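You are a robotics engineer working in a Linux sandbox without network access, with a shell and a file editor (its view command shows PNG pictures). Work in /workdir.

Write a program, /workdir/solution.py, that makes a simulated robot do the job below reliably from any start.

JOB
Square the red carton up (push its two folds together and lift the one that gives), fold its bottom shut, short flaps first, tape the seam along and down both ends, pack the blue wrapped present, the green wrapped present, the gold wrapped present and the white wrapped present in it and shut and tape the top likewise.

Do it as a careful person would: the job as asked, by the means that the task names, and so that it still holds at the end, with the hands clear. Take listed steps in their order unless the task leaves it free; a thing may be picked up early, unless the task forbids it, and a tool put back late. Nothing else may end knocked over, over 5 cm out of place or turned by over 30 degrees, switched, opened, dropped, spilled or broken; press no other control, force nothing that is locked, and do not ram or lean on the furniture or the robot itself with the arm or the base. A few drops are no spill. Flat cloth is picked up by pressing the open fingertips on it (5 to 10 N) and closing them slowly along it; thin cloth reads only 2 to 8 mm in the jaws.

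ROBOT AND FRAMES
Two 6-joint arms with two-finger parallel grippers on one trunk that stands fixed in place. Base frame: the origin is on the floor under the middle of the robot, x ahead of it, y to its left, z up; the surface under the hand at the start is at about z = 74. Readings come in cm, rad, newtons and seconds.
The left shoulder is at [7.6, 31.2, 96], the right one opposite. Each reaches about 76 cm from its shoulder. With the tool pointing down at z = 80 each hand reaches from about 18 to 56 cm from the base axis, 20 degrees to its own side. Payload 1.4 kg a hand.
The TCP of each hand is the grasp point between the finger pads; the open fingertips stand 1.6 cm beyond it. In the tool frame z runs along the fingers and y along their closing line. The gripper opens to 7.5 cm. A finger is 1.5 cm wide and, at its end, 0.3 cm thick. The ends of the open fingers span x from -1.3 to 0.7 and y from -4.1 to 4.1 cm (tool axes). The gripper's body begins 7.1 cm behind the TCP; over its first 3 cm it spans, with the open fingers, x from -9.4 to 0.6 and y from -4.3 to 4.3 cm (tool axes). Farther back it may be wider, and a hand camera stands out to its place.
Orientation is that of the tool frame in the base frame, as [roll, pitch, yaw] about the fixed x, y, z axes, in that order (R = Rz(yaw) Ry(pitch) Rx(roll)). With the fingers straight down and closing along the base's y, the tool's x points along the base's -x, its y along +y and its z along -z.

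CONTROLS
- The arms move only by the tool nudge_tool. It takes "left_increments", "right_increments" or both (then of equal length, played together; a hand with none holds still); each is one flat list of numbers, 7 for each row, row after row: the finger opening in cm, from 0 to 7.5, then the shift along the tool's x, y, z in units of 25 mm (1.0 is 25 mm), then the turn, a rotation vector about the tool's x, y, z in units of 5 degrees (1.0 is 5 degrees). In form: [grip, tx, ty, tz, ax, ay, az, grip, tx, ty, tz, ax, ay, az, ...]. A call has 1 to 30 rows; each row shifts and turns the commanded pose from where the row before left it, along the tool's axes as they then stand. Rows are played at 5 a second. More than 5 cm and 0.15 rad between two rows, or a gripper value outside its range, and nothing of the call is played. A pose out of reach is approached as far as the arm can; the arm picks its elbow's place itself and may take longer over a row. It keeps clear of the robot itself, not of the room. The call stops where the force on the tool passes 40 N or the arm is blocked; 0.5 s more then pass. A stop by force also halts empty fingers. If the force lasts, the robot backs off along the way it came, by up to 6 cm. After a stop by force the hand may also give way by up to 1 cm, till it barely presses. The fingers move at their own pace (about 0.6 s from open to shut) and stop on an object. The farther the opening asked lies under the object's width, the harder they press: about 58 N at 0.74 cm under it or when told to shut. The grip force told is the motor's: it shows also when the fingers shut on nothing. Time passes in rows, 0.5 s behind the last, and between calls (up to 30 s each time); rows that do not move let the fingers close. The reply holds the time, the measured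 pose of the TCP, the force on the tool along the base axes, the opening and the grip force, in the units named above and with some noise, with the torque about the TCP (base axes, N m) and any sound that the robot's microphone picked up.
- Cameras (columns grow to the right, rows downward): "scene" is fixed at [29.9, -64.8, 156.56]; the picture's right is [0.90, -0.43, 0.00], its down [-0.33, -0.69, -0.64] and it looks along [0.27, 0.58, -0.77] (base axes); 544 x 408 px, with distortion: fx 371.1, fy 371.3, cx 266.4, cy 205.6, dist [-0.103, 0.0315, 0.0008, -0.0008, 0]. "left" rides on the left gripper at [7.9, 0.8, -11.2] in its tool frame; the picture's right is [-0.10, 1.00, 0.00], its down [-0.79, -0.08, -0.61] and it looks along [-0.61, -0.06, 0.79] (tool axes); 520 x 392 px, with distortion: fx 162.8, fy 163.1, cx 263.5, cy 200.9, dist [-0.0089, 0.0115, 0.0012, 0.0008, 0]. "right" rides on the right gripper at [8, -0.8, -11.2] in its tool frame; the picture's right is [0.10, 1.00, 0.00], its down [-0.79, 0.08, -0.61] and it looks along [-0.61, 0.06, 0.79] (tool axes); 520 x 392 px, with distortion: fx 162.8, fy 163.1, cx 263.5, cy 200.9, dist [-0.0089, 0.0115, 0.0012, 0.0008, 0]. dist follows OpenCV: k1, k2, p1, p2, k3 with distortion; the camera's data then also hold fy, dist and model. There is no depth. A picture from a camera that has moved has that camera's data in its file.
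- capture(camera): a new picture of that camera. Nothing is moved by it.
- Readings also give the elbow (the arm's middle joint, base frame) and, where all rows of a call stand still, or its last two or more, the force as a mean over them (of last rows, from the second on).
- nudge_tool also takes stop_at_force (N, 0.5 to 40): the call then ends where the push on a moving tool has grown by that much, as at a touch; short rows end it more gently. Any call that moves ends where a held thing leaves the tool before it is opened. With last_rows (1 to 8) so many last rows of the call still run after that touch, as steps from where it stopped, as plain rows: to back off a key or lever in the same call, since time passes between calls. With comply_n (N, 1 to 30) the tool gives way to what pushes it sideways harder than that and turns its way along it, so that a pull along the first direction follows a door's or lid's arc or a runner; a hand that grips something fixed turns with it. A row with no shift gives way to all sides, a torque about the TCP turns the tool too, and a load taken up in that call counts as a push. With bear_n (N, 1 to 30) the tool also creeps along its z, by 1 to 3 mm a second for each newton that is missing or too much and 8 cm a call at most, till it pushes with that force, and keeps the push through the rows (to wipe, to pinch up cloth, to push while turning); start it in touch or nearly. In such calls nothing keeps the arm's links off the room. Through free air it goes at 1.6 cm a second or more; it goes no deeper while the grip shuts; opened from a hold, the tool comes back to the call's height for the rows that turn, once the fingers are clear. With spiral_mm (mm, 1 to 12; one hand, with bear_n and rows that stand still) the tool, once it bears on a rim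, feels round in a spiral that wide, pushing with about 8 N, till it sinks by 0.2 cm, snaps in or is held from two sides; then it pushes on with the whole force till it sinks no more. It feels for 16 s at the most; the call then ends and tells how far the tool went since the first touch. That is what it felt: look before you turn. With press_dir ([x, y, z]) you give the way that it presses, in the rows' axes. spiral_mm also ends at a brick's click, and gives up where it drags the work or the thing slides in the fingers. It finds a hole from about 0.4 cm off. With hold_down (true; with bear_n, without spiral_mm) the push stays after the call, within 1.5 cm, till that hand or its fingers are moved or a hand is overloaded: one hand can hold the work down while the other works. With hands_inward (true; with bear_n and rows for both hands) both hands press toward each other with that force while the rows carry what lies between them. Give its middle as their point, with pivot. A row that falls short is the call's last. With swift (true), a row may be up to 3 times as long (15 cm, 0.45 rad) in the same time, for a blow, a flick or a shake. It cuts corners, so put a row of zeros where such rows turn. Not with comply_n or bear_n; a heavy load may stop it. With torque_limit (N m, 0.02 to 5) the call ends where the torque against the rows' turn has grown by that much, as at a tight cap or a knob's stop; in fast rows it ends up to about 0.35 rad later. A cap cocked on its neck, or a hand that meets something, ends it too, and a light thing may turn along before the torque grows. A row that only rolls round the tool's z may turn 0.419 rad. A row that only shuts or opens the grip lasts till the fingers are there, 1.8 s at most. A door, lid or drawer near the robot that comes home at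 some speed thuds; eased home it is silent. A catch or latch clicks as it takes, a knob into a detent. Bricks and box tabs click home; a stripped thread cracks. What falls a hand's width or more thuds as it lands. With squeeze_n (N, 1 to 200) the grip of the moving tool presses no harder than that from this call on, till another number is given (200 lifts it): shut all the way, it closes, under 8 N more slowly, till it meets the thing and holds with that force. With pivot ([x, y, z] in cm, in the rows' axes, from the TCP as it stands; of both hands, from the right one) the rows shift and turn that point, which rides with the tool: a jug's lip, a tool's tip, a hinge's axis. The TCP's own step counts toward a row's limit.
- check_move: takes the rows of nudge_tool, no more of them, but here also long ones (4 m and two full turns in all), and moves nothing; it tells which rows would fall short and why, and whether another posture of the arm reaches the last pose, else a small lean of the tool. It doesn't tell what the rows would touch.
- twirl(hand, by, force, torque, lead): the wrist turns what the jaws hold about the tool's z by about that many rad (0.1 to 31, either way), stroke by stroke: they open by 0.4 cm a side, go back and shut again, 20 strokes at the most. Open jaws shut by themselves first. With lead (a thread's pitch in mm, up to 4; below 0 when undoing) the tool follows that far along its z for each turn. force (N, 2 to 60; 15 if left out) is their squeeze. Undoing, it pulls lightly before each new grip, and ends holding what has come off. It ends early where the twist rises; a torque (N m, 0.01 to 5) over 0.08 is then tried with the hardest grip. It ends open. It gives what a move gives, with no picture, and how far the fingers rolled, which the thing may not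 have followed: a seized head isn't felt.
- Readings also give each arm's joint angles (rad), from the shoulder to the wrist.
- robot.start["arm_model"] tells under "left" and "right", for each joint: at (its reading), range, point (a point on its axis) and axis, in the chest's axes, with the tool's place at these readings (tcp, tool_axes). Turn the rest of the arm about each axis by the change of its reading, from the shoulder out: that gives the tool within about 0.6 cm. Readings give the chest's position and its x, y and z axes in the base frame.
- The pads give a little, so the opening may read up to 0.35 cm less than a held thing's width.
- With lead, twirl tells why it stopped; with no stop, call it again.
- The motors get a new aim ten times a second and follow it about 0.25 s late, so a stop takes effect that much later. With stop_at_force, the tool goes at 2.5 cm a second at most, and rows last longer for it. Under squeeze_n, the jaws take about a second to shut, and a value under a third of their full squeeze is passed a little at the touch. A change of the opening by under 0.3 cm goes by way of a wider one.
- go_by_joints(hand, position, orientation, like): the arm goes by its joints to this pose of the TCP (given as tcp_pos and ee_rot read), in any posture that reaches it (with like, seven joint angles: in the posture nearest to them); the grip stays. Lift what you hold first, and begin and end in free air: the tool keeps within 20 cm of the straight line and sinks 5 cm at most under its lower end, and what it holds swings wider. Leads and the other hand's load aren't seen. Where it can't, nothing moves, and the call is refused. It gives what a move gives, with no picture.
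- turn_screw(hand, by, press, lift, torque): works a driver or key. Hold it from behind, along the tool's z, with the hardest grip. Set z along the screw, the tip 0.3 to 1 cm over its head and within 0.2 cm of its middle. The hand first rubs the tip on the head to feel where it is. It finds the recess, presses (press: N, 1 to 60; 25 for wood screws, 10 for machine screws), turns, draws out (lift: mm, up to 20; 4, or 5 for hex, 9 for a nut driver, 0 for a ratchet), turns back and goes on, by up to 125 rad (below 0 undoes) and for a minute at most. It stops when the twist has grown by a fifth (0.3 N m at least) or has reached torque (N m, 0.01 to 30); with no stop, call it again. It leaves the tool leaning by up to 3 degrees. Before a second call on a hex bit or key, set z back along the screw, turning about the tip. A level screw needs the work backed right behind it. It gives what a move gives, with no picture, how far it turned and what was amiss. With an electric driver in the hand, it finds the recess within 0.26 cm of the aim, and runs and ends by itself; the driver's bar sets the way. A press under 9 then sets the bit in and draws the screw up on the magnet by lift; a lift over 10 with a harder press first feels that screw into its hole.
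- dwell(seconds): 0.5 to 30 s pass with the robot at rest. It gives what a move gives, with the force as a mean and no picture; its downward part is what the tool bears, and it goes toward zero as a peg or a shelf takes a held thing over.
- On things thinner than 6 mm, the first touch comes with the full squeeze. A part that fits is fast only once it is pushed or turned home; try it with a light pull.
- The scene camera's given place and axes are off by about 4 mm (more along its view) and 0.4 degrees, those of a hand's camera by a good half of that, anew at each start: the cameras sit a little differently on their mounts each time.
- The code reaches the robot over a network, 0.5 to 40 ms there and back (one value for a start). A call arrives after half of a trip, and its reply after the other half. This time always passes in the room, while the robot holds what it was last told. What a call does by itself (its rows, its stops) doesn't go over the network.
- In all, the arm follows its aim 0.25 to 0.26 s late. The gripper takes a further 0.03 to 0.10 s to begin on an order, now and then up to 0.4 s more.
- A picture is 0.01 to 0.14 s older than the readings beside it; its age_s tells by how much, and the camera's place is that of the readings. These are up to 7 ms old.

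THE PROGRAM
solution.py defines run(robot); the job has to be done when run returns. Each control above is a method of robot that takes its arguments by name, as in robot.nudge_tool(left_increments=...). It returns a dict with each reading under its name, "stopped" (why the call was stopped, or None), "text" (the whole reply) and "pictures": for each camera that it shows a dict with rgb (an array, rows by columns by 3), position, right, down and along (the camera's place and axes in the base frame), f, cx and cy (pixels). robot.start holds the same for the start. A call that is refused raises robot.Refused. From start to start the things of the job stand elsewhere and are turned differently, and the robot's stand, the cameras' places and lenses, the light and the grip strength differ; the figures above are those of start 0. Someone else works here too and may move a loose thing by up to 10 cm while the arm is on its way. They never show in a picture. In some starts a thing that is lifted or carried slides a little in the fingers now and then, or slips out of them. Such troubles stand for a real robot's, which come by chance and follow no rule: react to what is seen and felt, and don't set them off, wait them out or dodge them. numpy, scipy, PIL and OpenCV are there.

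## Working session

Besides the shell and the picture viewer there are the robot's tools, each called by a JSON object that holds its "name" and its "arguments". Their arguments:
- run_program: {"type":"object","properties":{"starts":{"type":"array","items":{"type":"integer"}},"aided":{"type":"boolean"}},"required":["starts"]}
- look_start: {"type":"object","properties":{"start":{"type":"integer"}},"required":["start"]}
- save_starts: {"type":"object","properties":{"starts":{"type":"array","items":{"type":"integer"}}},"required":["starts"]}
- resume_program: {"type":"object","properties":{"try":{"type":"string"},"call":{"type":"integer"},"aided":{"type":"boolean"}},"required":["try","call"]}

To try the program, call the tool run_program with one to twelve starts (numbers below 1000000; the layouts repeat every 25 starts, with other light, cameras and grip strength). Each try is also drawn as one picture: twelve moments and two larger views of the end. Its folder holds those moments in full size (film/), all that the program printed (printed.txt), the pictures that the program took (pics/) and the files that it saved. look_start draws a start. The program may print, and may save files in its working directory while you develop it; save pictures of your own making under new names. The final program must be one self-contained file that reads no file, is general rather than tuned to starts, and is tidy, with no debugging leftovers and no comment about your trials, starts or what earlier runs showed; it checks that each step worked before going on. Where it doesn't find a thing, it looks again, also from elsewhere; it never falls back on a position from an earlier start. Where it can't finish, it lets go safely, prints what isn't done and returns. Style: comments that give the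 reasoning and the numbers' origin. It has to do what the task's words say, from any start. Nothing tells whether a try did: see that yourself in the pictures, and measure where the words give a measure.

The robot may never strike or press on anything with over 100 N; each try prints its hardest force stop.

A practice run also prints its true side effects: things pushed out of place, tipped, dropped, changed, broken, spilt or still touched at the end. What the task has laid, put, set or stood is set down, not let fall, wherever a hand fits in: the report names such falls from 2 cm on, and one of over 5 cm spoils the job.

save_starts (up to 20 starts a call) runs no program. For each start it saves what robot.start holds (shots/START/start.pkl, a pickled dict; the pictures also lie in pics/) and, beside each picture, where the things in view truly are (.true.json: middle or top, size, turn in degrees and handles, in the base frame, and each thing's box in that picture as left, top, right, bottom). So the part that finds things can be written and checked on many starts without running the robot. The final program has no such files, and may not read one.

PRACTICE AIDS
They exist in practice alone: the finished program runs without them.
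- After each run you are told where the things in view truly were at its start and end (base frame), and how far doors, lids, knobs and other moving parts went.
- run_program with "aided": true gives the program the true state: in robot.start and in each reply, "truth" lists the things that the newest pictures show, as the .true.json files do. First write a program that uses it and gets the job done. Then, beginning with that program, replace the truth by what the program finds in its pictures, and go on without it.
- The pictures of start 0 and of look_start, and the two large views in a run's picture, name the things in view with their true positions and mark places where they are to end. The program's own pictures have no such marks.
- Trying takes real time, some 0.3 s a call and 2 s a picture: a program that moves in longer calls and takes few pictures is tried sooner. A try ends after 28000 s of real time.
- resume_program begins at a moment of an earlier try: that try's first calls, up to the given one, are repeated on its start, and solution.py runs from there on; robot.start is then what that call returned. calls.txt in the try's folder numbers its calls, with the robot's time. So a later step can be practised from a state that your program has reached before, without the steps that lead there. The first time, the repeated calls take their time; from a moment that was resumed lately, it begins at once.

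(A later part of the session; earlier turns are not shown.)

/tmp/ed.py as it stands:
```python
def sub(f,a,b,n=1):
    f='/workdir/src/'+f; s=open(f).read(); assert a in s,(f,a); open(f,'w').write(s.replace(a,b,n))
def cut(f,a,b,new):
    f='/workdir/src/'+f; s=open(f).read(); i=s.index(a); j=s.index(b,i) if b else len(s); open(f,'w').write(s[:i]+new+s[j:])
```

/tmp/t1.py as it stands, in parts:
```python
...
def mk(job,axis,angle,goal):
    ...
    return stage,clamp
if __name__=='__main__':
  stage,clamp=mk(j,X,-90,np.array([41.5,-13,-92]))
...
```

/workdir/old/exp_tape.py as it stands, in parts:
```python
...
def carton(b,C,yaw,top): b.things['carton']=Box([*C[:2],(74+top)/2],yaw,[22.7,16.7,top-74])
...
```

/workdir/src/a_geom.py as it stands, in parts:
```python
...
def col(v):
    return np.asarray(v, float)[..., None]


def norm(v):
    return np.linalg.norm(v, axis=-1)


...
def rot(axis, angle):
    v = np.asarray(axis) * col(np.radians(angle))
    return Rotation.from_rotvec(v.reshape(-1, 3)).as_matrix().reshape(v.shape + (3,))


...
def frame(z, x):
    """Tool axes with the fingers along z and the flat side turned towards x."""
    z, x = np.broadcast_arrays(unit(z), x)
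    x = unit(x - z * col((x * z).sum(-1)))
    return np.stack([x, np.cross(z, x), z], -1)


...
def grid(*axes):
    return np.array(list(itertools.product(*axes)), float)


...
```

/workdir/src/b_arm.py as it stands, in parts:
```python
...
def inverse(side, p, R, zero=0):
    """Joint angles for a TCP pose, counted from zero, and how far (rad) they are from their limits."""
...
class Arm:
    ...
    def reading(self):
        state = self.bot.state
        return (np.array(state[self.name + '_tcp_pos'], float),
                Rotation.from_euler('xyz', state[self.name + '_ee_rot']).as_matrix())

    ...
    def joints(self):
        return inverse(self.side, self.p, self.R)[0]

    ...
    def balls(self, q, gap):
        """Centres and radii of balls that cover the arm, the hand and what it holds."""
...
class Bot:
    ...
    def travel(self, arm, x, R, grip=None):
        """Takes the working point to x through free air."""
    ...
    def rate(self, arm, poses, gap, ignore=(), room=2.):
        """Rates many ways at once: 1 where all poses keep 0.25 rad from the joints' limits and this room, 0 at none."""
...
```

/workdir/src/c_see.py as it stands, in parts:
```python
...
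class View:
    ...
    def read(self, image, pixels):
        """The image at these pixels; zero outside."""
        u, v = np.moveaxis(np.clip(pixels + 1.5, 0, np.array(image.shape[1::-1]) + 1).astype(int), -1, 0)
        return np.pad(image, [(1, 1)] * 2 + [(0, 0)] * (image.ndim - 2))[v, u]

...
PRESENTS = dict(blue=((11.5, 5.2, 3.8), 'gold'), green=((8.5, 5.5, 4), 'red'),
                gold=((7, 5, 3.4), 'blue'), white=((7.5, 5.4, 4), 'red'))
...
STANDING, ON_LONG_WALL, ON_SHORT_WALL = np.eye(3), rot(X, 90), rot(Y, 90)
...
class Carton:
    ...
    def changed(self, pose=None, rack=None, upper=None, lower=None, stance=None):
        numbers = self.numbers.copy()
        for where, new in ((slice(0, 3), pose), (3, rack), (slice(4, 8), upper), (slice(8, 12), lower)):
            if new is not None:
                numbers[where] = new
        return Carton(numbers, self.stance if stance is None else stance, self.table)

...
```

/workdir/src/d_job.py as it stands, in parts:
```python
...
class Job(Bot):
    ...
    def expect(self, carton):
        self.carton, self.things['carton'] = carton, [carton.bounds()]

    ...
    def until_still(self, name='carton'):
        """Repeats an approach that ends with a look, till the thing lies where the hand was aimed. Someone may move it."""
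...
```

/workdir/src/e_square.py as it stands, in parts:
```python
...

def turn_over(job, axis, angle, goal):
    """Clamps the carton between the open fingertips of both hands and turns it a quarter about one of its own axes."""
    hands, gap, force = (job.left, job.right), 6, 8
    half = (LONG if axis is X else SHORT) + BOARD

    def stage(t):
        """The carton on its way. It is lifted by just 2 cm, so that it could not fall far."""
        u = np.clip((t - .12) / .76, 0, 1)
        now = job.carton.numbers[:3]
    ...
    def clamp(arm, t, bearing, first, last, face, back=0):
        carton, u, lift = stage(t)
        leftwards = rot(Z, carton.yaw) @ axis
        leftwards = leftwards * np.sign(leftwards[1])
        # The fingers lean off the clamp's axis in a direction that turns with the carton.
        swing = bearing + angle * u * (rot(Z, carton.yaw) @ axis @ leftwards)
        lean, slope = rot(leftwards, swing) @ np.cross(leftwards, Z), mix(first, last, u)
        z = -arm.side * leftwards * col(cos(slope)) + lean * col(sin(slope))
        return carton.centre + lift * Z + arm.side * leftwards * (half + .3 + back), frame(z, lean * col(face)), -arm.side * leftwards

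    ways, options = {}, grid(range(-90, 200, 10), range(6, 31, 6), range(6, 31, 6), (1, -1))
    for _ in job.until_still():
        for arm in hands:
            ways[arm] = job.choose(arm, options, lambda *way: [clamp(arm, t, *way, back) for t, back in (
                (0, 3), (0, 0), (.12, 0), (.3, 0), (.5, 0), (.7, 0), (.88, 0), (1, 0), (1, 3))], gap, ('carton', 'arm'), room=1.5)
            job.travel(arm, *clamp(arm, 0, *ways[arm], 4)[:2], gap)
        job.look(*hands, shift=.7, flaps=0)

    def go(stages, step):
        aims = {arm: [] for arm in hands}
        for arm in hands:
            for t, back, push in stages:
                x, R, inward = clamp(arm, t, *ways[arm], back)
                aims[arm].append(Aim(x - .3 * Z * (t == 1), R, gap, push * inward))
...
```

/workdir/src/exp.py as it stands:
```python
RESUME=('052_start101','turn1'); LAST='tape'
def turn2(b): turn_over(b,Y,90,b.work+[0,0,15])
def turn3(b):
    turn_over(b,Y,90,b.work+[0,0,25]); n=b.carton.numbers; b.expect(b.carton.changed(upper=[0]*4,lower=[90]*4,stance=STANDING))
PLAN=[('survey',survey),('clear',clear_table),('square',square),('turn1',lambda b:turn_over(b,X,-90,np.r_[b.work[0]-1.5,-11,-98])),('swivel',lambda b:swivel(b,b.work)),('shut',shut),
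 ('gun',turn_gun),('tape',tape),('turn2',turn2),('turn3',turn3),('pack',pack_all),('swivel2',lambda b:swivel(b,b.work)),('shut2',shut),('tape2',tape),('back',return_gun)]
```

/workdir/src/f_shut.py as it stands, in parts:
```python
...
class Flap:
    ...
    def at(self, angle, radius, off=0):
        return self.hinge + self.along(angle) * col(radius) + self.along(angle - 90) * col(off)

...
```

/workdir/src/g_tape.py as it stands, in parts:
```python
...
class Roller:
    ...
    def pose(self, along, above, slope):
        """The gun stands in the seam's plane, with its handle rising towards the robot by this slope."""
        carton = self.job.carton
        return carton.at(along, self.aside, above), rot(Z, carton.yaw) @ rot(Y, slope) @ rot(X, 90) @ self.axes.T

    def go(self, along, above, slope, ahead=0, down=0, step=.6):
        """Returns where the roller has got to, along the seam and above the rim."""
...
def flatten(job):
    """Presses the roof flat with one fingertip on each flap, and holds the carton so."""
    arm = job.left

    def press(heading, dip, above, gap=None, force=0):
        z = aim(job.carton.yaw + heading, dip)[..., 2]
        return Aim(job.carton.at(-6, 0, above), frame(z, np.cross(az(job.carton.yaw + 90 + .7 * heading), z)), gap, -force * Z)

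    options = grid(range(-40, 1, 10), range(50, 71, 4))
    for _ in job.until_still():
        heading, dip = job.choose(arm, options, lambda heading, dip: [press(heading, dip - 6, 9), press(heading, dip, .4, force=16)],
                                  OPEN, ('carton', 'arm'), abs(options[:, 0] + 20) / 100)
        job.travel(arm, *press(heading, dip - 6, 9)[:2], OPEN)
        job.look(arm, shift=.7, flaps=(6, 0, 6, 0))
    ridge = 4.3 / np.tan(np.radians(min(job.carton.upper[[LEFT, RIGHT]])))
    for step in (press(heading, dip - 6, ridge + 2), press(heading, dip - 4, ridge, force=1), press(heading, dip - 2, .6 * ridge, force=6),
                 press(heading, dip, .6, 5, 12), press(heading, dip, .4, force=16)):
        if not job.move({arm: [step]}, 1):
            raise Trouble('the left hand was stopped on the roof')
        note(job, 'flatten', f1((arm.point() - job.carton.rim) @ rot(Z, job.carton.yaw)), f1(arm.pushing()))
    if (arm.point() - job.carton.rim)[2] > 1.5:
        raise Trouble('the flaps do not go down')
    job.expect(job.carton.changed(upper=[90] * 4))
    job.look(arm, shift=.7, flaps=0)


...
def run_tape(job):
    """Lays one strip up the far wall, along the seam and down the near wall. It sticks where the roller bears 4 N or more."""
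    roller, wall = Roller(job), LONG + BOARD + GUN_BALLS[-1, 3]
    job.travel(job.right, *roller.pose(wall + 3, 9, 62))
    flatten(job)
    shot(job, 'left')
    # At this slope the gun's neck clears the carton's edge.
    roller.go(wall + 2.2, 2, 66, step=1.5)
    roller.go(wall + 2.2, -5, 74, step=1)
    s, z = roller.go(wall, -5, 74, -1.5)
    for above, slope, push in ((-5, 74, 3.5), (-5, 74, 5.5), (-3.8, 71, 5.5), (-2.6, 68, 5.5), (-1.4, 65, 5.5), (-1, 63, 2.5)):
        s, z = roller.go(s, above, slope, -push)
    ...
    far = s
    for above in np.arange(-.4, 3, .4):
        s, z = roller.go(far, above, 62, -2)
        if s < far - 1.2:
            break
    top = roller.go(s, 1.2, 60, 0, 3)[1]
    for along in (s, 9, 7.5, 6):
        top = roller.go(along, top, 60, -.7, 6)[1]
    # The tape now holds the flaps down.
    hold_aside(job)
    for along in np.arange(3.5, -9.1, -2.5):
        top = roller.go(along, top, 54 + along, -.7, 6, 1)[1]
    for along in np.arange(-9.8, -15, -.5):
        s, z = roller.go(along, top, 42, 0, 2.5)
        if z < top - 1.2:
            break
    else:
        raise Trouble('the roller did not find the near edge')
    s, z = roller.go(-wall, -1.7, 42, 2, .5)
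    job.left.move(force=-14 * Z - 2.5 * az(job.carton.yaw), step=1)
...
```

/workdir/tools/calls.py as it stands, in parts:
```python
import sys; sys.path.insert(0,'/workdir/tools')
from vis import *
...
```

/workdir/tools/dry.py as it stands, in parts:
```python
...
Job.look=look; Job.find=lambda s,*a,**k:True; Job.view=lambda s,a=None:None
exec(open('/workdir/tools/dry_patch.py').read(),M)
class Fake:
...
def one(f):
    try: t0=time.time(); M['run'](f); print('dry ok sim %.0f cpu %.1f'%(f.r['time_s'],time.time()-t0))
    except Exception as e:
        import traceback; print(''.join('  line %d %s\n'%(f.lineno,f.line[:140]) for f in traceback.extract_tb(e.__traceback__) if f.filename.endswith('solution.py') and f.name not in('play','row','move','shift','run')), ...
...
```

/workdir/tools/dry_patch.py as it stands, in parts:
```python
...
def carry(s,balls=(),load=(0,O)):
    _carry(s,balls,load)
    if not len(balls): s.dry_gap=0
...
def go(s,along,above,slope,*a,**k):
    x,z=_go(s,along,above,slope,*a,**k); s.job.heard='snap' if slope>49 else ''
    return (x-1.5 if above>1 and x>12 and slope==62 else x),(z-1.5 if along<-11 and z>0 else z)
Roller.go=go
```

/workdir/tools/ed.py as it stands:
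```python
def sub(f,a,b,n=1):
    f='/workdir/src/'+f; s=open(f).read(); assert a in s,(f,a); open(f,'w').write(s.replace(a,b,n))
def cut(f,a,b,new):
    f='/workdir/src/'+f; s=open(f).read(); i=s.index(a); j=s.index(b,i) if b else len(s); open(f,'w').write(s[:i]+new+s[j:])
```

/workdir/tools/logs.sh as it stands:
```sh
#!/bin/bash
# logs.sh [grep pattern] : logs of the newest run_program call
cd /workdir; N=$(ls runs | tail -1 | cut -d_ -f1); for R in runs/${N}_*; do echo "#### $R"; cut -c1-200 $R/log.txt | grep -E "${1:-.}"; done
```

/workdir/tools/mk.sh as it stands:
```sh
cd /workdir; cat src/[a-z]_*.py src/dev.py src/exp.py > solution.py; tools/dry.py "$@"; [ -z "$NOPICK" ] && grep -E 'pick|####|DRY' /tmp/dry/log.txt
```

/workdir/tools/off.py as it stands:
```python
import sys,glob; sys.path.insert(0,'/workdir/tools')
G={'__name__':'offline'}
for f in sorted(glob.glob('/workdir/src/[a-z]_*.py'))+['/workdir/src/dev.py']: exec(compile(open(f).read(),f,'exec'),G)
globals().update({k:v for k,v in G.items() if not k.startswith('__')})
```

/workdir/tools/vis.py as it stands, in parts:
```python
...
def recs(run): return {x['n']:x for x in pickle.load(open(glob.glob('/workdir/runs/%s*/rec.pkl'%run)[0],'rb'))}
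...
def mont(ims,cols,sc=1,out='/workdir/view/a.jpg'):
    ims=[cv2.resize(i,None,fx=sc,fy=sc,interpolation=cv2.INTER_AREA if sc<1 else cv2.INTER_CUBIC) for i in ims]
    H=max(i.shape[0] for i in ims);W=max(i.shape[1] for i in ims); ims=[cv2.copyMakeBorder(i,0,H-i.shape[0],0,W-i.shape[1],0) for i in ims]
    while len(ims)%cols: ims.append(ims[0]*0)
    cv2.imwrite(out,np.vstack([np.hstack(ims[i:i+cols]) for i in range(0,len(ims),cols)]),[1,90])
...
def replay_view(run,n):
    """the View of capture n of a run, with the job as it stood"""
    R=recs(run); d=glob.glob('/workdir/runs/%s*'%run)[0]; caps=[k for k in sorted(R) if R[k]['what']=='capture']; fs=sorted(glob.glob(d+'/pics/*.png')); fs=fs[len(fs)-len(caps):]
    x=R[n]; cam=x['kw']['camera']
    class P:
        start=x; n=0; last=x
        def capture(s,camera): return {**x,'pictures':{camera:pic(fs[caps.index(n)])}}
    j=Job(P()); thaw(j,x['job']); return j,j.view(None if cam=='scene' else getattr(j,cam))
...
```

```bash
cd /workdir && python3 - <<'E'
import sys; sys.path.insert(0,'/workdir/tools')
from ed import *
sub('g_tape.py',"job.carton.at(-6, 0, above), frame","job.carton.at(-7.5, 0, above), frame")
sub('g_tape.py',"abs(options[:, 0] + 20) / 100)","abs(options[:, 0] + 25) / 100 + options[:, 1] / 30)")
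sub('g_tape.py',"grid(range(-40, 1, 10), range(50, 71, 4))\n    for _ in job.until_still():\n        heading","grid(range(-40, 1, 10), range(52, 71, 2))\n    for _ in job.until_still():\n        heading")
cut('g_tape.py',"    job.travel(job.right, *roller.pose(wall + 3","    # The tape now holds",'''    # At this slope the gun's neck clears the carton's edge, and the right wrist the left one.
    steep = 74
    job.travel(job.right, *roller.pose(wall + 3, 9, steep))
    flatten(job)
    roller.go(wall + 2.2, 2, steep, step=1.5)
    roller.go(wall + 2.2, -5, steep, step=1)
    s, z = roller.go(wall, -5, steep, -1.5)
    for above, push in ((-5, 3.5), (-5, 5.5), (-3.8, 5.5), (-2.6, 5.5), (-1.4, 5.5), (-1, 2.5)):
        s, z = roller.go(s, above, steep, -push)
    # Round the edges it goes lightly, or the soft arm would jump.
    far = s
    for above in np.arange(-.4, 3.5, .4):
        s, z = roller.go(far, above, steep, -2)
        if s < far - 1.2:
            break
    top = roller.go(s, 1.2, steep, 0, 3)[1]
    for along in (s, 9, 7.5, 6):
        top = roller.go(along, top, steep, -.7, 6)[1]
''')
sub('g_tape.py',"roller.go(along, top, 54 + along, -.7, 6, 1)","roller.go(along, top, 60 + 1.8 * along, -.7, 6, 1)")
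sub('exp.py',"RESUME=('052_start101','turn1'); LAST='tape'","RESUME=('055_start101','tape'); LAST='turn3'")
sub('dry_patch.py' if 0 else 'exp.py',"","")
E
sed -i 's/slope==62/slope==74/' tools/dry_patch.py; tools/mk.sh | head -40
```

```text
resume at call 241
  line 1879 turn_over(b,Y,90,b.work+[0,0,25]); n=b.carton.numbers; b.expect(b.carton.changed(upper=[0]*4,lower=[90]*4,stance=STANDING))
  line 1182 ways[arm] = job.choose(arm, options, lambda *way: [clamp(arm, t, *way, back) for t, back in (
  line 1849 sc=s.rate(arm,poses(*options.T),gap,ignore,room); k=np.argmax(sc-cost); log('   pick',sys._getframe(1+(os.getcwd()=='/tmp/dry')).f_code.co_n
  line 405 raise Trouble('no room or reach for the %s hand' % arm.name)
 Trouble('no room or reach for the left hand')
   pick take_gun right 1.00 [0.]
   pick flatten left 1.00 [-30.  60.]
   pick hold_aside left 1.00 [ -5. -70.  46.]
   pick turn_over left 0.96 [10. 30. 24. -1.]
DRY why [m-0.00 stand/ball20 0.3] [m-0.00 stand/ball20 1.3] [m-0.00 stand/ball20 1.3] [m-0.03 stand/ball20 6.2] [m0.06 stand/ball22 7.3] [m0.23 stand/ball22 6.5] [m0.23 stand/ball22 6.0] [m0.29 table/ball8 5.9] [m0.18 gun/ball19 5.6]
   pick turn_over right -0.10 [50. 30. 30. -1.]
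DRY why [m0.08 gold/ball18 -0.7] [m0.09 gold/ball18 0.5] [m0.09 gold/ball18 1.9] [m0.09 white/ball18 1.9] [m0.08 white/ball18 2.6] [m0.06 blue/ball18 2.0] [m0.07 gold/ball16 0.8] [m0.07 gold/ball16 -1.2] [m0.02 green/ball18 -1.3]
   pick turn_over left -0.53 [80.  6.  6.  1.]
```

```bash
cd /workdir && cat > /tmp/t4.py <<'E'
exec(open('/tmp/t1.py').read().split("if __name__")[0])
j,v=replay_view('055_start101',260)
base=j.carton
def best(start,stance,axis,angle,goal,smax=30,pres=True):
    j.expect(base.changed(start,stance=stance))
    opts=grid(range(-90,270,10),np.linspace(6,smax,4),np.linspace(6,smax,4),(1,-1))
    stage,clamp=mk(j,axis,angle,np.array(goal,float)); out=[]
    for arm in (j.left,j.right):
        s=j.rate(arm,[clamp(arm,t,*opts.T,back) for t,back in ((0,3),(0,0),(.12,0),(.3,0),(.5,0),(.7,0),(.88,0),(1,0),(1,3))],6,('carton','arm')+(() if pres else tuple(PRESENTS)),1.5)
        out.append('%s %.2f %s'%(arm.name[0],s.max(),opts[s.argmax()]))
    print(start,angle,goal,smax,*out)
j.right.carry()
S0=base.stance
if __name__=='__main__':
  for sm in (30,38):
    best([39.5,-12,-33],S0,Y,0,[40,-11,-8],sm)
    best([41.5,-13,-35],S0,Y,0,[40,-11,-8],sm)
    best([44,-13,-35],S0,Y,0,[43,-11,-8],sm)
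  for ang in (90,-90):
   for p in ([40,-11,-8],[40,-11,2],[40,-11,-18],[43,-11,-8],[40,-14,-8],[40,-8,-8],[37,-11,-8]):
    best(p,S0,Y,ang,p); best(p,rot(Y,ang)@S0,Y,ang,p)
E
python3 /tmp/t4.py
```

```text
[39.5, -12, -33] 0 [40, -11, -8] 30 l 1.00 [20. 30. 14. -1.] r 1.00 [40. 30. 22.  1.]
[41.5, -13, -35] 0 [40, -11, -8] 30 l 1.00 [30. 30. 22. -1.] r 1.00 [40. 30. 22.  1.]
[44, -13, -35] 0 [43, -11, -8] 30 l 1.00 [30. 30. 22. -1.] r 1.00 [40. 30. 22.  1.]
[39.5, -12, -33] 0 [40, -11, -8] 38 l 1.00 [20.   38.   16.67 -1.  ] r 1.00 [40.   27.33 27.33  1.  ]
[41.5, -13, -35] 0 [40, -11, -8] 38 l 1.00 [20.   38.   16.67 -1.  ] r 1.00 [40.   27.33 27.33  1.  ]
[44, -13, -35] 0 [43, -11, -8] 38 l 1.00 [10.   38.   16.67 -1.  ] r 1.00 [40.   27.33 27.33  1.  ]
[40, -11, -8] 90 [40, -11, -8] 30 l 1.00 [30. 14. 22.  1.] r -0.56 [20. 30.  6. -1.]
[40, -11, -8] 90 [40, -11, -8] 30 l -0.50 [60. 22. 22. -1.] r -0.51 [ 0. 22. 22. -1.]
[40, -11, 2] 90 [40, -11, 2] 30 l 1.00 [30. 30. 22.  1.] r -0.56 [20. 30.  6. -1.]
[40, -11, 2] 90 [40, -11, 2] 30 l -0.53 [30. 30.  6.  1.] r -0.51 [40. 22.  6. -1.]
[40, -11, -18] 90 [40, -11, -18] 30 l 1.00 [10. 22. 22. -1.] r -0.21 [30. 22. 22.  1.]
[40, -11, -18] 90 [40, -11, -18] 30 l -0.50 [30.  6. 30. -1.] r 0.19 [30. 30. 14.  1.]
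[43, -11, -8] 90 [43, -11, -8] 30 l 1.00 [20. 14. 22.  1.] r -0.56 [20. 30.  6. -1.]
[43, -11, -8] 90 [43, -11, -8] 30 l -0.50 [10. 30.  6.  1.] r -0.51 [ 0. 22. 22. -1.]
[40, -14, -8] 90 [40, -14, -8] 30 l 1.00 [30.  6. 22.  1.] r -0.56 [20. 30.  6. -1.]
[40, -14, -8] 90 [40, -14, -8] 30 l -0.51 [30. 30. 30. -1.] r -0.52 [10. 22.  6. -1.]
[40, -8, -8] 90 [40, -8, -8] 30 l 1.00 [30. 14. 22.  1.] r -0.52 [10. 14. 14. -1.]
[40, -8, -8] 90 [40, -8, -8] 30 l -0.36 [30.  6. 22.  1.] r -0.51 [ 0. 22. 22. -1.]
[37, -11, -8] 90 [37, -11, -8] 30 l 1.00 [30. 14. 22.  1.] r -0.56 [20. 30.  6. -1.]
[37, -11, -8] 90 [37, -11, -8] 30 l -0.51 [10.  6.  6.  1.] r -0.57 [30. 30. 30.  1.]
[40, -11, -8] -90 [40, -11, -8] 30 l 1.00 [120.  22.  14.   1.] r -0.56 [160.  30.  14.  -1.]
[40, -11, -8] -90 [40, -11, -8] 30 l -0.50 [150.  22.  22.  -1.] r -0.57 [160.  30.  14.  -1.]
[40, -11, 2] -90 [40, -11, 2] 30 l 1.00 [120.  14.  30.   1.] r -0.62 [170.  14.  14.  -1.]
[40, -11, 2] -90 [40, -11, 2] 30 l -0.50 [160.   6.  14.   1.] r -0.52 [170.  14.  22.  -1.]
[40, -11, -18] -90 [40, -11, -18] 30 l 1.00 [100.  22.  22.  -1.] r -0.47 [120.  22.  30.   1.]
[40, -11, -18] -90 [40, -11, -18] 30 l -0.50 [100.  14.   6.   1.] r -0.81 [120.  14.  30.   1.]
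[43, -11, -8] -90 [43, -11, -8] 30 l 1.00 [120.  22.  14.   1.] r -0.52 [170.  22.  14.  -1.]
[43, -11, -8] -90 [43, -11, -8] 30 l -0.50 [160.   6.  14.   1.] r -0.77 [140.  30.  22.  -1.]
[40, -14, -8] -90 [40, -14, -8] 30 l 1.00 [120.  22.  14.   1.] r -0.58 [180.  14.   6.  -1.]
[40, -14, -8] -90 [40, -14, -8] 30 l -0.51 [120.  30.  30.  -1.] r -0.51 [160.  30.  22.  -1.]
[40, -8, -8] -90 [40, -8, -8] 30 l 1.00 [120.  22.  14.   1.] r -0.51 [100.  14.   6.   1.]
[40, -8, -8] -90 [40, -8, -8] 30 l -0.50 [160.   6.  14.   1.] r -0.51 [100.  14.   6.   1.]
[37, -11, -8] -90 [37, -11, -8] 30 l 1.00 [120.  22.  22.   1.] r -0.56 [170.  30.   6.  -1.]
[37, -11, -8] -90 [37, -11, -8] 30 l -0.50 [150.  30.  22.  -1.] r -0.91 [180.  30.   6.  -1.]
```

```bash
cd /workdir && sed -i 's/^j.right.carry()/j.right.carry(); j.right.at=TIP/' /tmp/t4.py && sed -i 's/for sm in (30,38)/for sm in (30,)/; s/for ang in (90,-90)/for ang in (90,)/; s/best(p,rot(Y,ang)@S0,Y,ang,p)/best(p,rot(Y,ang)@S0,Y,ang,p); best(p,rot(Y,ang)@S0,Y,ang,p,38); best(p,rot(Y,ang)@S0,Y,ang,p,30,False)/' /tmp/t4.py && python3 /tmp/t4.py
```

```text
[39.5, -12, -33] 0 [40, -11, -8] 30 l 1.00 [20. 30. 14. -1.] r 1.00 [90. 22. 22.  1.]
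[41.5, -13, -35] 0 [40, -11, -8] 30 l 1.00 [30. 30. 22. -1.] r 1.00 [80. 30. 30.  1.]
[44, -13, -35] 0 [43, -11, -8] 30 l 1.00 [30. 30. 22. -1.] r 1.00 [80. 22. 22.  1.]
[40, -11, -8] 90 [40, -11, -8] 30 l 1.00 [30. 14. 22.  1.] r 1.00 [30. 30. 30. -1.]
[40, -11, -8] 90 [40, -11, -8] 30 l -0.50 [60. 22. 22. -1.] r 0.77 [30. 22. 30.  1.]
[40, -11, -8] 90 [40, -11, -8] 38 l 0.41 [20.   16.67 38.    1.  ] r 0.93 [30.   27.33 38.   -1.  ]
[40, -11, -8] 90 [40, -11, -8] 30 l 1.00 [30. 14. 30.  1.] r 0.77 [30. 22. 30.  1.]
[40, -11, 2] 90 [40, -11, 2] 30 l 1.00 [30. 30. 22.  1.] r 0.52 [10. 30. 22. -1.]
[40, -11, 2] 90 [40, -11, 2] 30 l -0.53 [30. 30.  6.  1.] r 0.52 [10. 30. 30. -1.]
[40, -11, 2] 90 [40, -11, 2] 38 l 0.33 [30.   16.67 38.    1.  ] r 1.00 [20. 38. 38. -1.]
[40, -11, 2] 90 [40, -11, 2] 30 l 1.00 [30. 30. 30.  1.] r 0.52 [10. 30. 30. -1.]
[40, -11, -18] 90 [40, -11, -18] 30 l 1.00 [10. 22. 22. -1.] r 1.00 [40. 22. 22. -1.]
[40, -11, -18] 90 [40, -11, -18] 30 l -0.50 [30.  6. 30. -1.] r 0.69 [50. 14. 22.  1.]
[40, -11, -18] 90 [40, -11, -18] 38 l 0.45 [10.   16.67 38.    1.  ] r 0.64 [50.   16.67 27.33  1.  ]
[40, -11, -18] 90 [40, -11, -18] 30 l 0.82 [10. 22. 30. -1.] r 0.69 [50. 14. 22.  1.]
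[43, -11, -8] 90 [43, -11, -8] 30 l 1.00 [20. 14. 22.  1.] r 1.00 [20. 30. 22. -1.]
[43, -11, -8] 90 [43, -11, -8] 30 l -0.50 [10. 30.  6.  1.] r 0.97 [30. 22. 30.  1.]
[43, -11, -8] 90 [43, -11, -8] 38 l 0.41 [20.  6. 38.  1.] r 1.00 [20.   27.33 38.   -1.  ]
[43, -11, -8] 90 [43, -11, -8] 30 l 0.97 [20. 30. 30.  1.] r 0.97 [30. 22. 30.  1.]
[40, -14, -8] 90 [40, -14, -8] 30 l 1.00 [30.  6. 22.  1.] r 0.83 [20. 30. 22. -1.]
[40, -14, -8] 90 [40, -14, -8] 30 l -0.51 [30. 30. 30. -1.] r 0.60 [30. 30. 30.  1.]
[40, -14, -8] 90 [40, -14, -8] 38 l 0.41 [20.  6. 38.  1.] r 0.93 [30. 38. 38. -1.]
[40, -14, -8] 90 [40, -14, -8] 30 l 1.00 [30. 14. 30.  1.] r 0.60 [30. 30. 30.  1.]
[40, -8, -8] 90 [40, -8, -8] 30 l 1.00 [30. 14. 22.  1.] r 1.00 [30. 30. 22. -1.]
[40, -8, -8] 90 [40, -8, -8] 30 l -0.36 [30.  6. 22.  1.] r 0.90 [40. 22. 30.  1.]
[40, -8, -8] 90 [40, -8, -8] 38 l 0.41 [20.   16.67 38.    1.  ] r 0.93 [30.   27.33 38.   -1.  ]
[40, -8, -8] 90 [40, -8, -8] 30 l 1.00 [30. 14. 30.  1.] r 0.90 [40. 22. 30.  1.]
[37, -11, -8] 90 [37, -11, -8] 30 l 1.00 [30. 14. 22.  1.] r 1.00 [30. 30. 22. -1.]
[37, -11, -8] 90 [37, -11, -8] 30 l -0.51 [10.  6.  6.  1.] r 0.47 [20. 22. 30. -1.]
[37, -11, -8] 90 [37, -11, -8] 38 l 0.39 [30.   16.67 38.    1.  ] r 0.93 [30.   27.33 38.   -1.  ]
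[37, -11, -8] 90 [37, -11, -8] 30 l 1.00 [30. 22. 30.  1.] r 0.47 [20. 22. 30. -1.]
```

```bash
cd /workdir && python3 - <<'E'
import sys; sys.path.insert(0,'/workdir/tools')
from ed import *
sub('e_square.py',"def turn_over(job, axis, angle, goal):","def turn_over(job, axis, angle, goal, raised=0):")
sub('e_square.py',"""        return carton.centre + lift * Z + arm.side * leftwards * (half + .3 + back), frame(z, lean * col(face)), -arm.side * leftwards
""","""        middle = carton.centre + lift * Z + rot(rot(Z, carton.yaw) @ axis, angle * (u - 1)) @ Z * raised
        return middle + arm.side * leftwards * (half + .3 + back), frame(z, lean * col(face)), -arm.side * leftwards
""")
sub('e_square.py',"range(6, 31, 6), range(6, 31, 6), (1, -1))","range(6, 37, 6), range(6, 37, 6), (1, -1))")
sub('e_square.py',"gap, ('carton', 'arm'), room=1.5)\n            job.travel(arm, *clamp","gap, ('carton', 'arm'), (options[:, 1:3] > 30).sum(1) / 5, 1.5)\n            job.travel(arm, *clamp")
cut('exp.py',"def turn2","PLAN=","""def turn2(b):
    turn_over(b,Y,0,np.array([b.work[0]-.5,-11,-10])); turn_over(b,Y,90,np.array([b.work[0]-.5,-11,-10]))
def turn3(b):
    turn_over(b,Y,90,np.array([b.work[0],-12,-5]),2); n=b.carton.numbers; b.expect(b.carton.changed(upper=[0]*4,lower=[90]*4,stance=STANDING))
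""")
sub('exp.py',"LAST='turn3'","LAST='pack'")
E
tools/mk.sh | head -60
```

```text
resume at call 241
dry ok sim 338 cpu 9.4
   pick take_gun right 1.00 [0.]
   pick flatten left 1.00 [-30.  60.]
   pick hold_aside left 1.00 [ -5. -70.  46.]
   pick turn_over left 1.00 [20. 30. 12. -1.]
   pick turn_over right 1.00 [80. 30. 24.  1.]
   pick turn_over left 1.00 [20. 18. 18.  1.]
   pick turn_over right 1.00 [30. 30. 18. -1.]
   pick turn_over left 1.00 [30. 12. 36.  1.]
   pick turn_over right 0.80 [30. 24. 30. -1.]
   pick swivel right 1.00 [  0. -10.   1.  -1.   1.]
   pick hold blue right 1.00 [ 0. 56.]
   pick pack right 1.00 [0.]
   pick hold green right 1.00 [ 0. 56.]
   pick pack right 1.00 [0.]
   pick swivel right 0.98 [  0. -20.   1.   1.   1.]
   pick swivel right 0.78 [-3. 10. -1.  1.  1.]
   pick hold gold left 1.00 [180.  56.]
   pick place gold 1.18 0.60 [53.49  9.   15.  ]
   pick hold gold right 0.92 [ 0. 48.]
   pick pack right 1.00 [0.]
   pick hold white right 0.96 [ 0. 52.]
   pick pack right 1.00 [0.]
```

{"name": "resume_program", "arguments": {"try": "055_start101", "call": 241, "aided": true}}

```text
start 101: the program ran to its end; ended at 718 s after 155 calls; force stops 0; side effects: none; picture: runs/056_start101/film.png
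truly, at the start (base frame, cm): red carton middle [49.6, -23.3, 74.2], turned -78.0 degrees; wrapped present middle [36.0, 3.9, 75.9], turned -14.0 degrees; red carton inside top [45.2, -24.3, 82.3], turned -78.0 degrees; wrapped present middle [36.9, 16.5, 76.0], turned -100.0 degrees; wrapped present middle [53.6, 11.4, 75.7], turned 150.0 degrees; wrapped present middle [49.3, 0.7, 76.0], turned 114.0 degrees; red carton left bottom flap middle [40.4, -22.2, 74.8], turned to 0.0 degrees (shut 90.0, open 0.0); red carton front bottom flap middle [40.7, -25.2, 74.2], turned to 0.0 degrees (shut 90.0, open 0.0); red carton left wall middle [49.0, -20.4, 74.8], turned to 2.0 degrees (shut 90.0, open 0.0); red carton back bottom flap middle [44.0, -40.9, 75.1], turned to 0.0 degrees (shut 90.0, open 0.0); red carton left top flap middle [57.5, -18.6, 74.8], turned to 0.0 degrees (shut 90.0, open 0.0); red carton back wall middle [52.9, -39.0, 75.1], turned to 178.0 degrees (shut 90.0, open 0.0); red carton front top flap middle [58.5, -21.5, 74.2], turned to 0.0 degrees (shut 90.0, open 0.0); kettle switch middle [63.8, 51.3, 85.8], turned to 0.0 degrees (shut 0.0, open 14.0); red carton back top flap middle [61.8, -37.1, 75.1], turned to 0.0 degrees (shut 90.0, open 0.0)
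truly, at the end (base frame, cm): red carton middle [40.1, -5.2, 79.3], turned 15.0 degrees; wrapped present middle [46.5, -14.8, 76.6], turned 15.0 degrees; wrapped present middle [36.9, 16.5, 76.0], turned -100.0 degrees; wrapped present middle [53.6, 11.4, 75.7], turned 150.0 degrees; wrapped present middle [44.9, 14.6, 76.0], turned -118.0 degrees; red carton front top flap middle [40.1, -5.3, 88.4], turned to 1.1 degrees (shut 90.0, open 0.0); red carton front bottom flap middle [41.2, -9.1, 74.2], turned to 90.1 degrees (shut 90.0, open 0.0); red carton right top flap middle [53.1, -10.1, 88.0], turned to -1.0 degrees (shut 90.0, open 0.0); red carton right wall middle [53.0, -10.2, 79.3], turned to 90.4 degrees (shut 90.0, open 0.0); red carton left top flap middle [31.5, -16.1, 88.0], turned to 0.7 degrees (shut 90.0, open 0.0); red carton left wall middle [31.4, -16.1, 79.3], turned to 90.4 degrees (shut 90.0, open 0.0); red carton back wall middle [44.3, -21.0, 79.2], turned to 89.6 degrees (shut 90.0, open 0.0); red carton back top flap middle [44.3, -21.1, 88.4], turned to -0.0 degrees (shut 90.0, open 0.0); kettle switch middle [63.8, 51.3, 85.8], turned to 0.0 degrees (shut 0.0, open 14.0)
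truly, parts that move: red carton left bottom flap turns from 90 (shut) to 0 (open) degrees: 0 at the start, 0 to 127.4 on the way, 89.9 at the end; red carton front bottom flap turns from 90 (shut) to 0 (open) degrees: 0 at the start, 0 to 90.3 on the way, 90.1 at the end; red carton left wall turns from 90 (shut) to 0 (open) degrees: 2 at the start, 2 to 94.9 on the way, 90.4 at the end; red carton back bottom flap turns from 90 (shut) to 0 (open) degrees: 0 at the start, 0 to 90.3 on the way, 89.9 at the end; red carton left top flap turns from 90 (shut) to 0 (open) degrees: 0 at the start, 0 to 0.7 on the way, 0.7 at the end; red carton back wall turns from 90 (shut) to 0 (open) degrees: 178 at the start, 85.1 to 178 on the way, 89.6 at the end; red carton front top flap turns from 90 (shut) to 0 (open) degrees: 0 at the start, 0 to 7.3 on the way, 1.1 at the end; kettle switch turns from 0 (shut) to 14 (open) degrees: 0 at the start, 0 to 0 on the way, 0 at the end
```

```bash
cd /workdir && tools/logs.sh | sed 's/ C -.*//' | cut -c1-150
```

```text
#### runs/056_start101
== tape 241 t458
   pick take_gun right 1.00 [0.]
247 gun gap 2.19 38.5,-64.3,28.7 T 38.2,-64.1,76.9/29 t0 T 40.0,-12.1,87.1/147 r88 bb53 fb55 lb88 rb88
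   pick flatten left 1.00 [-30.  60.]
253 see 39.7,-11.9,87.0/-33 r89 f53,85,54,85 q0.74 l -0.2,-0.3,0.3,-1.1,-1.7,-1.8 T 39.3,-11.9,87.1/148 r89 bb53 fb53 lb88 rb88 
254 flatten -7.3,-0.0,5.0 -0.2,0.8,1.3 T 39.3,-11.9,87.1/148 r89 bb53 fb53 lb88 rb88
255 flatten -7.3,-0.2,3.9 0.3,-0.5,-2.4 T 39.3,-11.9,87.1/148 r89 bb53 fb57 lb88 rb88
256 flatten -7.4,-0.3,1.9 0.2,0.4,-5.5 T 39.5,-11.7,87.1/148 r89 bb67 fb76 ft3 lb89 rb89
257 flatten -7.5,0.0,0.4 -0.1,0.1,-11.5 T 39.3,-11.9,87.1/147 r90 bb87 fb90 lb90 rb90
258 flatten -7.6,0.1,0.3 0.1,-0.6,-16.1 T 39.3,-11.9,87.1/147 r90 bb87 fb90 lb90 rb90
260 see 39.7,-11.7,87.0/-33 r90 f90,90,90,90 q0.83 l -0.2,-0.5,0.5,-1.9,-1.9,-1.9 T 39.3,-11.9,87.1/147 r90 bb87 fb90 lb90 rb90 
261 aim 14.8 2.0 g74 at 14.6,-0.1,1.6 F -0.0,0.1,1.0 T h0.9 c0.7
262 aim 14.8 -5.0 g74 at 14.6,-0.1,-4.9 F 0.3,1.3,-0.7 T h0.8 c0.7
263 aim 12.6 -5.0 g74 at 12.4,0.1,-5.2 F -1.5,0.4,0.3 T h1.0 c0.8
   !! 264 ['heard: rip']
264 aim 12.4 -5.0 g74 at 12.2,0.1,-5.3 F -3.5,0.1,0.6 T h0.9 c0.8
265 aim 12.2 -5.0 g74 at 12.1,0.1,-5.2 F -5.6,-0.4,0.6 T h0.8 c0.7
266 aim 12.1 -3.8 g74 at 12.1,0.1,-4.3 F -6.1,-1.7,1.8 T h0.8 c0.6
   !! 267 ['heard: rip']
267 aim 12.1 -2.6 g74 at 12.1,-0.0,-3.2 F -6.1,-1.5,2.0 T h0.8 c0.7
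   !! 268 ['heard: rip']
268 aim 12.1 -1.4 g74 at 12.1,0.0,-2.1 F -6.1,-1.5,2.0 T h0.8 c0.7
269 aim 12.1 -1.0 g74 at 12.4,-0.1,-1.5 F -3.3,-1.0,1.7 T h0.8 c0.6
270 aim 12.4 -0.4 g74 at 12.4,-0.0,-0.6 F -2.3,-0.0,0.6 T h0.7 c0.6
271 aim 12.4 0.0 g74 at 12.2,-0.0,-0.2 F -2.1,0.1,0.5 T h0.7 c0.5
272 aim 12.4 0.4 g74 at 11.8,0.1,0.2 F -1.8,0.1,0.2 T h0.8 c0.7
273 aim 12.4 0.8 g74 at 11.7,0.0,0.5 F -1.8,0.1,0.3 T h0.8 c0.7
274 aim 12.4 1.2 g74 at 11.6,-0.0,0.8 F -1.8,-0.2,0.7 T h0.8 c0.6
275 aim 12.4 1.6 g74 at 10.9,0.0,1.2 F -1.1,-0.2,0.4 T h0.8 c0.7
276 aim 10.9 1.2 g74 at 10.6,-0.1,0.9 F -0.0,0.4,-2.7 T h0.8 c0.6
   !! 277 ['heard: rip']
277 aim 10.9 0.9 g74 at 10.5,-0.1,0.7 F -0.6,0.7,-6.2 T h0.6 c0.4
278 aim 9.0 0.7 g74 at 9.1,0.2,0.7 F -0.9,-0.2,-5.7 T h0.7 c0.7
   !! 279 ['heard: rip']
279 aim 7.5 0.7 g74 at 7.6,0.2,0.7 F -0.9,-0.9,-5.4 T h0.6 c0.6
   !! 280 ['heard: rip']
280 aim 6.0 0.7 g74 at 6.0,0.1,0.7 F -0.9,-0.7,-5.4 T h0.5 c0.4
   pick hold_aside left 1.00 [ -5. -70.  46.]
   !! 285 ['heard: rip']
285 aim 3.5 0.7 g66 at 3.4,0.1,0.8 F -0.8,-0.2,-5.9 T h0.6 c0.5
   !! 286 ['heard: rip']
286 aim 1.0 0.8 g62 at 0.9,0.2,0.8 F -1.0,-1.1,-5.3 T h0.6 c0.5
   !! 287 ['heard: rip']
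287 aim -1.5 0.8 g57 at -1.6,-0.0,0.8 F -1.0,-0.7,-5.6 T h0.4 c0.3
   !! 288 ['heard: rip']
288 aim -4.0 0.8 g53 at -4.1,-0.0,0.8 F -1.0,-1.0,-5.1 T h0.4 c0.3
   !! 289 ['heard: rip']
289 aim -6.5 0.8 g48 at -6.6,0.1,0.8 F -1.3,-1.3,-5.0 T h0.4 c0.4
   !! 290 ['heard: rip']
290 aim -9.0 0.8 g44 at -9.2,-0.1,0.8 F -0.7,-0.4,-5.5 T h0.3 c0.3
291 aim -9.8 0.8 g42 at -9.7,-0.2,0.9 F -0.4,-0.6,-1.8 T h0.4 c0.3
292 aim -10.3 0.8 g42 at -10.0,-0.2,0.9 F -0.7,-0.8,-2.1 T h0.4 c0.3
293 aim -10.8 0.8 g42 at -10.4,-0.1,0.9 F -1.0,-1.2,-1.9 T h0.5 c0.4
294 aim -11.3 0.8 g42 at -10.9,0.0,0.9 F -1.4,-1.7,-1.6 T h0.6 c0.5
   !! 295 ['heard: rip']
295 aim -11.8 0.8 g42 at -12.1,0.2,0.2 F -0.7,-1.8,-0.9 T h0.7 c0.7
296 aim -12.3 0.8 g42 at -13.1,0.1,-0.4 F -1.1,-3.0,0.8 T h0.6 c0.7
297 aim -12.6 -1.7 g42 at -12.4,-0.2,-1.9 F 0.7,-1.8,1.2 T h0.5 c0.5
   !! 299 ['heard: rip']
299 aim -12.4 -1.9 g42 at -12.3,-0.3,-2.2 F 3.8,-0.0,-0.4 T h0.5 c0.5
300 aim -12.4 -1.9 g42 at -12.2,-0.2,-2.3 F 4.1,-1.6,0.8 T h0.7 c0.7
301 aim -12.4 -2.8 g42 at -12.2,-0.2,-3.1 F 5.1,-0.1,-0.1 T h0.7 c0.7
302 aim -12.4 -3.7 g42 at -12.2,-0.0,-4.0 F 4.9,-0.4,0.2 T h0.8 c0.8
   !! 303 ['heard: rip']
303 aim -12.4 -4.6 g42 at -12.2,0.1,-4.9 F 4.3,-1.2,0.7 T h0.9 c1.0
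304 aim -12.4 -5.4 g42 at -12.3,0.1,-5.6 F 4.5,-1.1,0.5 T h0.9 c0.9
305 aim -12.4 -5.4 g46 at -12.4,0.4,-5.6 F 0.9,-3.2,2.1 T h0.9 c0.9
306 aim -12.4 -5.4 g50 at -12.4,0.3,-5.5 F 0.4,-4.3,3.0 T h0.6 c0.7
   !! 307 ['heard: snap']
307 aim -12.4 -5.4 g54 at -12.6,0.3,-5.3 F 1.2,-3.6,2.5 T h0.5 c0.6
308 aim -15.4 -5.0 g54 at -15.6,-0.0,-5.3 F -1.8,-4.3,3.4 T h0.3 c0.4
309 aim -16.4 5.0 g54 at -16.8,0.1,4.9 F -0.9,-2.7,1.4 T h0.2 c0.4
313 see 39.6,-11.9,87.0/-33 r90 f90,90,90,90 q0.59 l 0.1,-0.1,0.2,-1.5,-2.8,-1.5 T -/147 r- bb90 fb90 rb90 
== turn2 319 t566
   pick turn_over left 1.00 [20. 30. 12. -1.]
   pick turn_over right 1.00 [90. 24. 18.  1.]
326 see 39.5,-11.9,87.0/-33 r89 f90,90,90,90 q0.77 l -0.2,0.6,0.3,-1.0,-3.5,-0.5 r 0.3,-0.4,-0.3,-1.7,-2.5,1.5 T 39.4,-11.9,87.1/147 r90 bb90 fb90 rb9
333 see 41.1,-10.9,87.0/-10 r90 f90,90,90,90 q0.75 l -0.5,0.5,0.4,-0.6,-3.7,-0.6 r 0.5,-0.1,-0.1,-0.2,-3.5,1.1 T 40.9,-10.9,87.1/170 r90 bb90 fb90 rb9
   pick turn_over left 1.00 [20. 12. 18.  1.]
   pick turn_over right 1.00 [30. 30. 18. -1.]
340 see 40.9,-11.0,87.0/-9 r90 f90,90,90,90 q0.70 l -0.8,0.5,0.4,-0.6,-3.5,-0.7 r -0.5,0.2,-0.3,-1.9,-2.8,1.1 T 40.9,-10.9,87.1/170 r90 bb90 fb90 rb90
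347 see 41.3,-11.3,85.4/-11 r90 f90,90,90,90 q0.67 l -0.1,0.2,0.2,-1.6,-3.4,-0.6 r -0.6,0.3,0.5,0.1,-3.5,1.3 T 41.2,-11.1,85.4/81 r90 bb90 fb90 3s
== turn3 347 t625
   pick turn_over left 1.00 [30. 12. 36.  1.]
   pick turn_over right 0.80 [30. 24. 30. -1.]
352 see 41.0,-11.2,85.4/-10 r90 f90,90,90,90 q0.72 l -0.8,0.5,0.5,-0.8,-3.4,-0.9 r -0.6,0.3,-0.3,-1.5,-2.8,0.9 T 41.2,-11.1,85.4/81 r90 bb90 fb90 
360 see 41.7,-12.2,79.2/-5 r90 f90,90,90,90 q0.65 l 0.1,0.1,0.1,-1.9,-3.2,-1.0 r -0.4,0.2,0.5,1.0,-3.3,1.4 T 41.5,-12.2,79.2/-4 r90 fb90 lb90 4s
== pack 360 t654
   pick swivel right 1.00 [  0. -10.   1.  -1.   1.]
364 see 41.5,-11.3,79.2/-5 r88 f-1,-0,6,0 q0.69 r -0.3,-0.7,-0.1,-1.1,0.7,3.9 T 41.5,-12.2,79.2/-4 r90 bb90 lb90 rb90 
372 see 41.9,-12.1,79.2/16 r89 f-4,1,9,4 q0.58 r -0.0,-0.8,-0.0,-1.2,0.2,3.8 T 41.9,-12.9,79.2/17 r90 bb90 lb90 rb90 
   pick hold blue right 1.00 [ 0. 56.]
379 took blue gap 5.21 34.4,6.9,14.2 T 34.2,6.4,75.9/15 t0 T 41.9,-12.9,79.2/17 r90 fb90
   pick pack right 1.00 [0.]
383 see 41.7,-12.5,79.2/16 r89 f-1,1,6,4 q0.52 r -0.1,-0.7,-0.3,-2.1,0.0,3.3 T 41.9,-12.9,79.2/17 r90 bb90 fb90 rb90 
384 down -0.2,0.1,-0.8 -0.3,0.1,2.1 T 41.9,-12.9,79.2/17 r90 bb90 fb90 rb90
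385 down -0.2,-0.1,-0.3 0.6,0.3,0.2 T 41.9,-12.9,79.2/17 r90 bb90 fb90 rb90
386 down -0.2,-0.1,-0.2 0.7,0.4,-0.1 T 41.9,-12.9,79.2/17 r90 bb90 fb90 rb90
387 down -0.0,-0.1,-0.3 0.6,0.4,0.1 T 41.9,-12.9,79.2/17 r90 bb90 fb90 rb90
388 down 0.0,0.1,-0.4 0.2,0.2,0.9 T 42.0,-12.9,79.2/17 r90 bb90 fb90 rb90
389 down 0.1,0.1,-0.1 0.9,0.5,-0.4 T 42.0,-12.9,79.3/17 r90 bb90 fb90 rb90
391 packed T 46.5,-14.8,76.6/15 t0 T 42.2,-13.1,79.2/15 r90 bb90 fb90 rb90
   pick hold green right 1.00 [ 0. 56.]
   !! 394 ['right hand out of reach, approached as far as the arm can: row 16 (row 16: the arm would meet the other arm; s']
   !! 395 ['right hand out of reach, approached as far as the arm can: row 1 (row 1: the arm would meet the other arm; sho']
TROUBLE the right hand was stopped on its way
```

```bash
cd /workdir && python3 - <<'E'
import sys; sys.path.insert(0,'/workdir/tools')
from vis import *
R=recs('056_start101'); caps=[k for k in sorted(R) if R[k]['what']=='capture']; fs=sorted(glob.glob('runs/056*/pics/*.png')); fs=fs[len(fs)-len(caps):]
D=dict(zip(caps,fs)); print({k:R[k]['kw']['camera'] for k in caps})
mont([cv2.imread(D[k]) for k in (312,313,345,caps[-1])],2,1)
E
```

```text
{243: 'right', 252: 'scene', 253: 'left', 259: 'scene', 260: 'left', 312: 'scene', 313: 'left', 324: 'scene', 325: 'left', 326: 'right', 331: 'scene', 332: 'left', 333: 'right', 338: 'scene', 339: 'left', 340: 'right', 345: 'scene', 346: 'left', 347: 'right', 350: 'scene', 351: 'left', 352: 'right', 358: 'scene', 359: 'left', 360: 'right', 363: 'scene', 364: 'right', 371: 'scene', 372: 'right', 375: 'right', 382: 'scene', 383: 'right', 396: 'scene'}
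```

View /workdir/view/a.jpg

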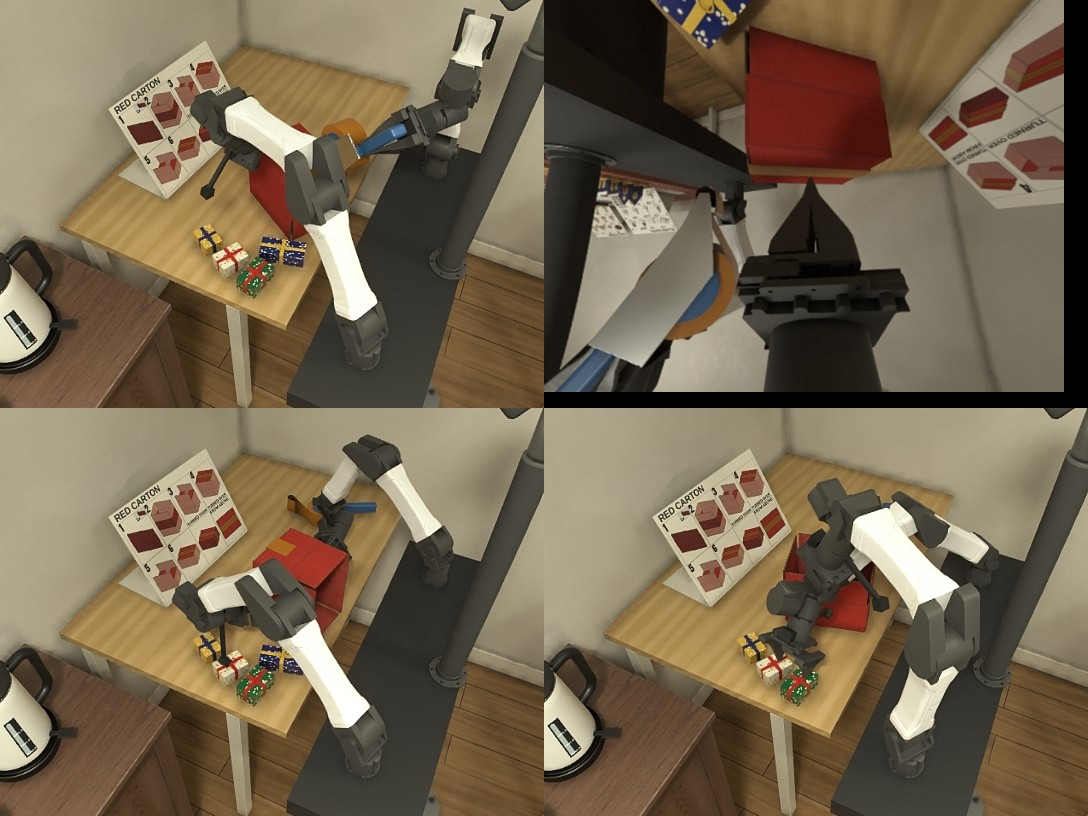

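```bash
cd /workdir && python3 - <<'E'
import sys; sys.path.insert(0,'/workdir/tools')
from vis import *
R=recs('056_start101'); print(R[394]['text'][:600])
j,v=replay_view('056_start101',396)
l,r=j.left,j.right
for nm,(ql,qr) in dict(true=(l.joints(),r.joints()),read=(inverse(1,*l.reading())[0],inverse(-1,*r.reading())[0])).items():
    a,b=l.balls(ql,0),r.balls(qr,7.5); d=norm(a[0][:,None]-b[0])-a[1][:,None]-b[1]
    for k in np.argsort(d.ravel())[:4]: i,m=np.unravel_index(k,d.shape); print(nm,i,m,'%.1f'%d[i,m],a[0][i],b[0][m])
E
```

```text
time_s: 717.0
left_tcp_pos: [31.57, 13.96, 107.26]
left_ee_rot: [-3.135, 0.422, 2.86]
left_wrist_force: [1.1, -0.7, -0.9]
left_wrist_torque: [-0.01, -0.04, -0.04]
left_finger_gap: 0.0
left_gripper_force: 43.7
left_joint angles: [0.585, -0.044, 0.0, 1.503, 1.276, 1.686, 0.278]
left_elbow: [6.72, 29.5, 122.39]
right_tcp_pos: [37.67, 16.96, 84.58]
right_ee_rot: [3.107, 0.593, -1.862]
right_wrist_force: [-5.1, -6.5, 0.0]
right_wrist_torque: [-0.02, 0.05, 0.0]
right_finger_gap: 7.5
right_gripper_force: 0.1
right_joint angles: [0.934, 0.911, 0.0, 1.103, 0.572, 1.347, -0.293]
right_elbow: [19.59, -11
true 3 20 0.4 [ 31.62  13.5  107.87] [ 34.49   8.26 106.97]
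true 1 20 0.8 [ 32.07  13.61 106.17] [ 34.49   8.26 106.97]
true 7 20 0.9 [ 32.67  12.56 111.85] [ 34.49   8.26 106.97]
true 0 20 1.0 [ 32.16  13.89 106.17] [ 34.49   8.26 106.97]
read 3 20 0.4 [ 31.5   13.6  107.93] [ 34.28   8.31 107.08]
read 7 20 0.8 [ 32.69  12.65 111.86] [ 34.28   8.31 107.08]
read 1 20 0.8 [ 31.88  13.74 106.22] [ 34.28   8.31 107.08]
read 2 20 1.0 [ 31.72  14.37 107.93] [ 34.28   8.31 107.08]
```

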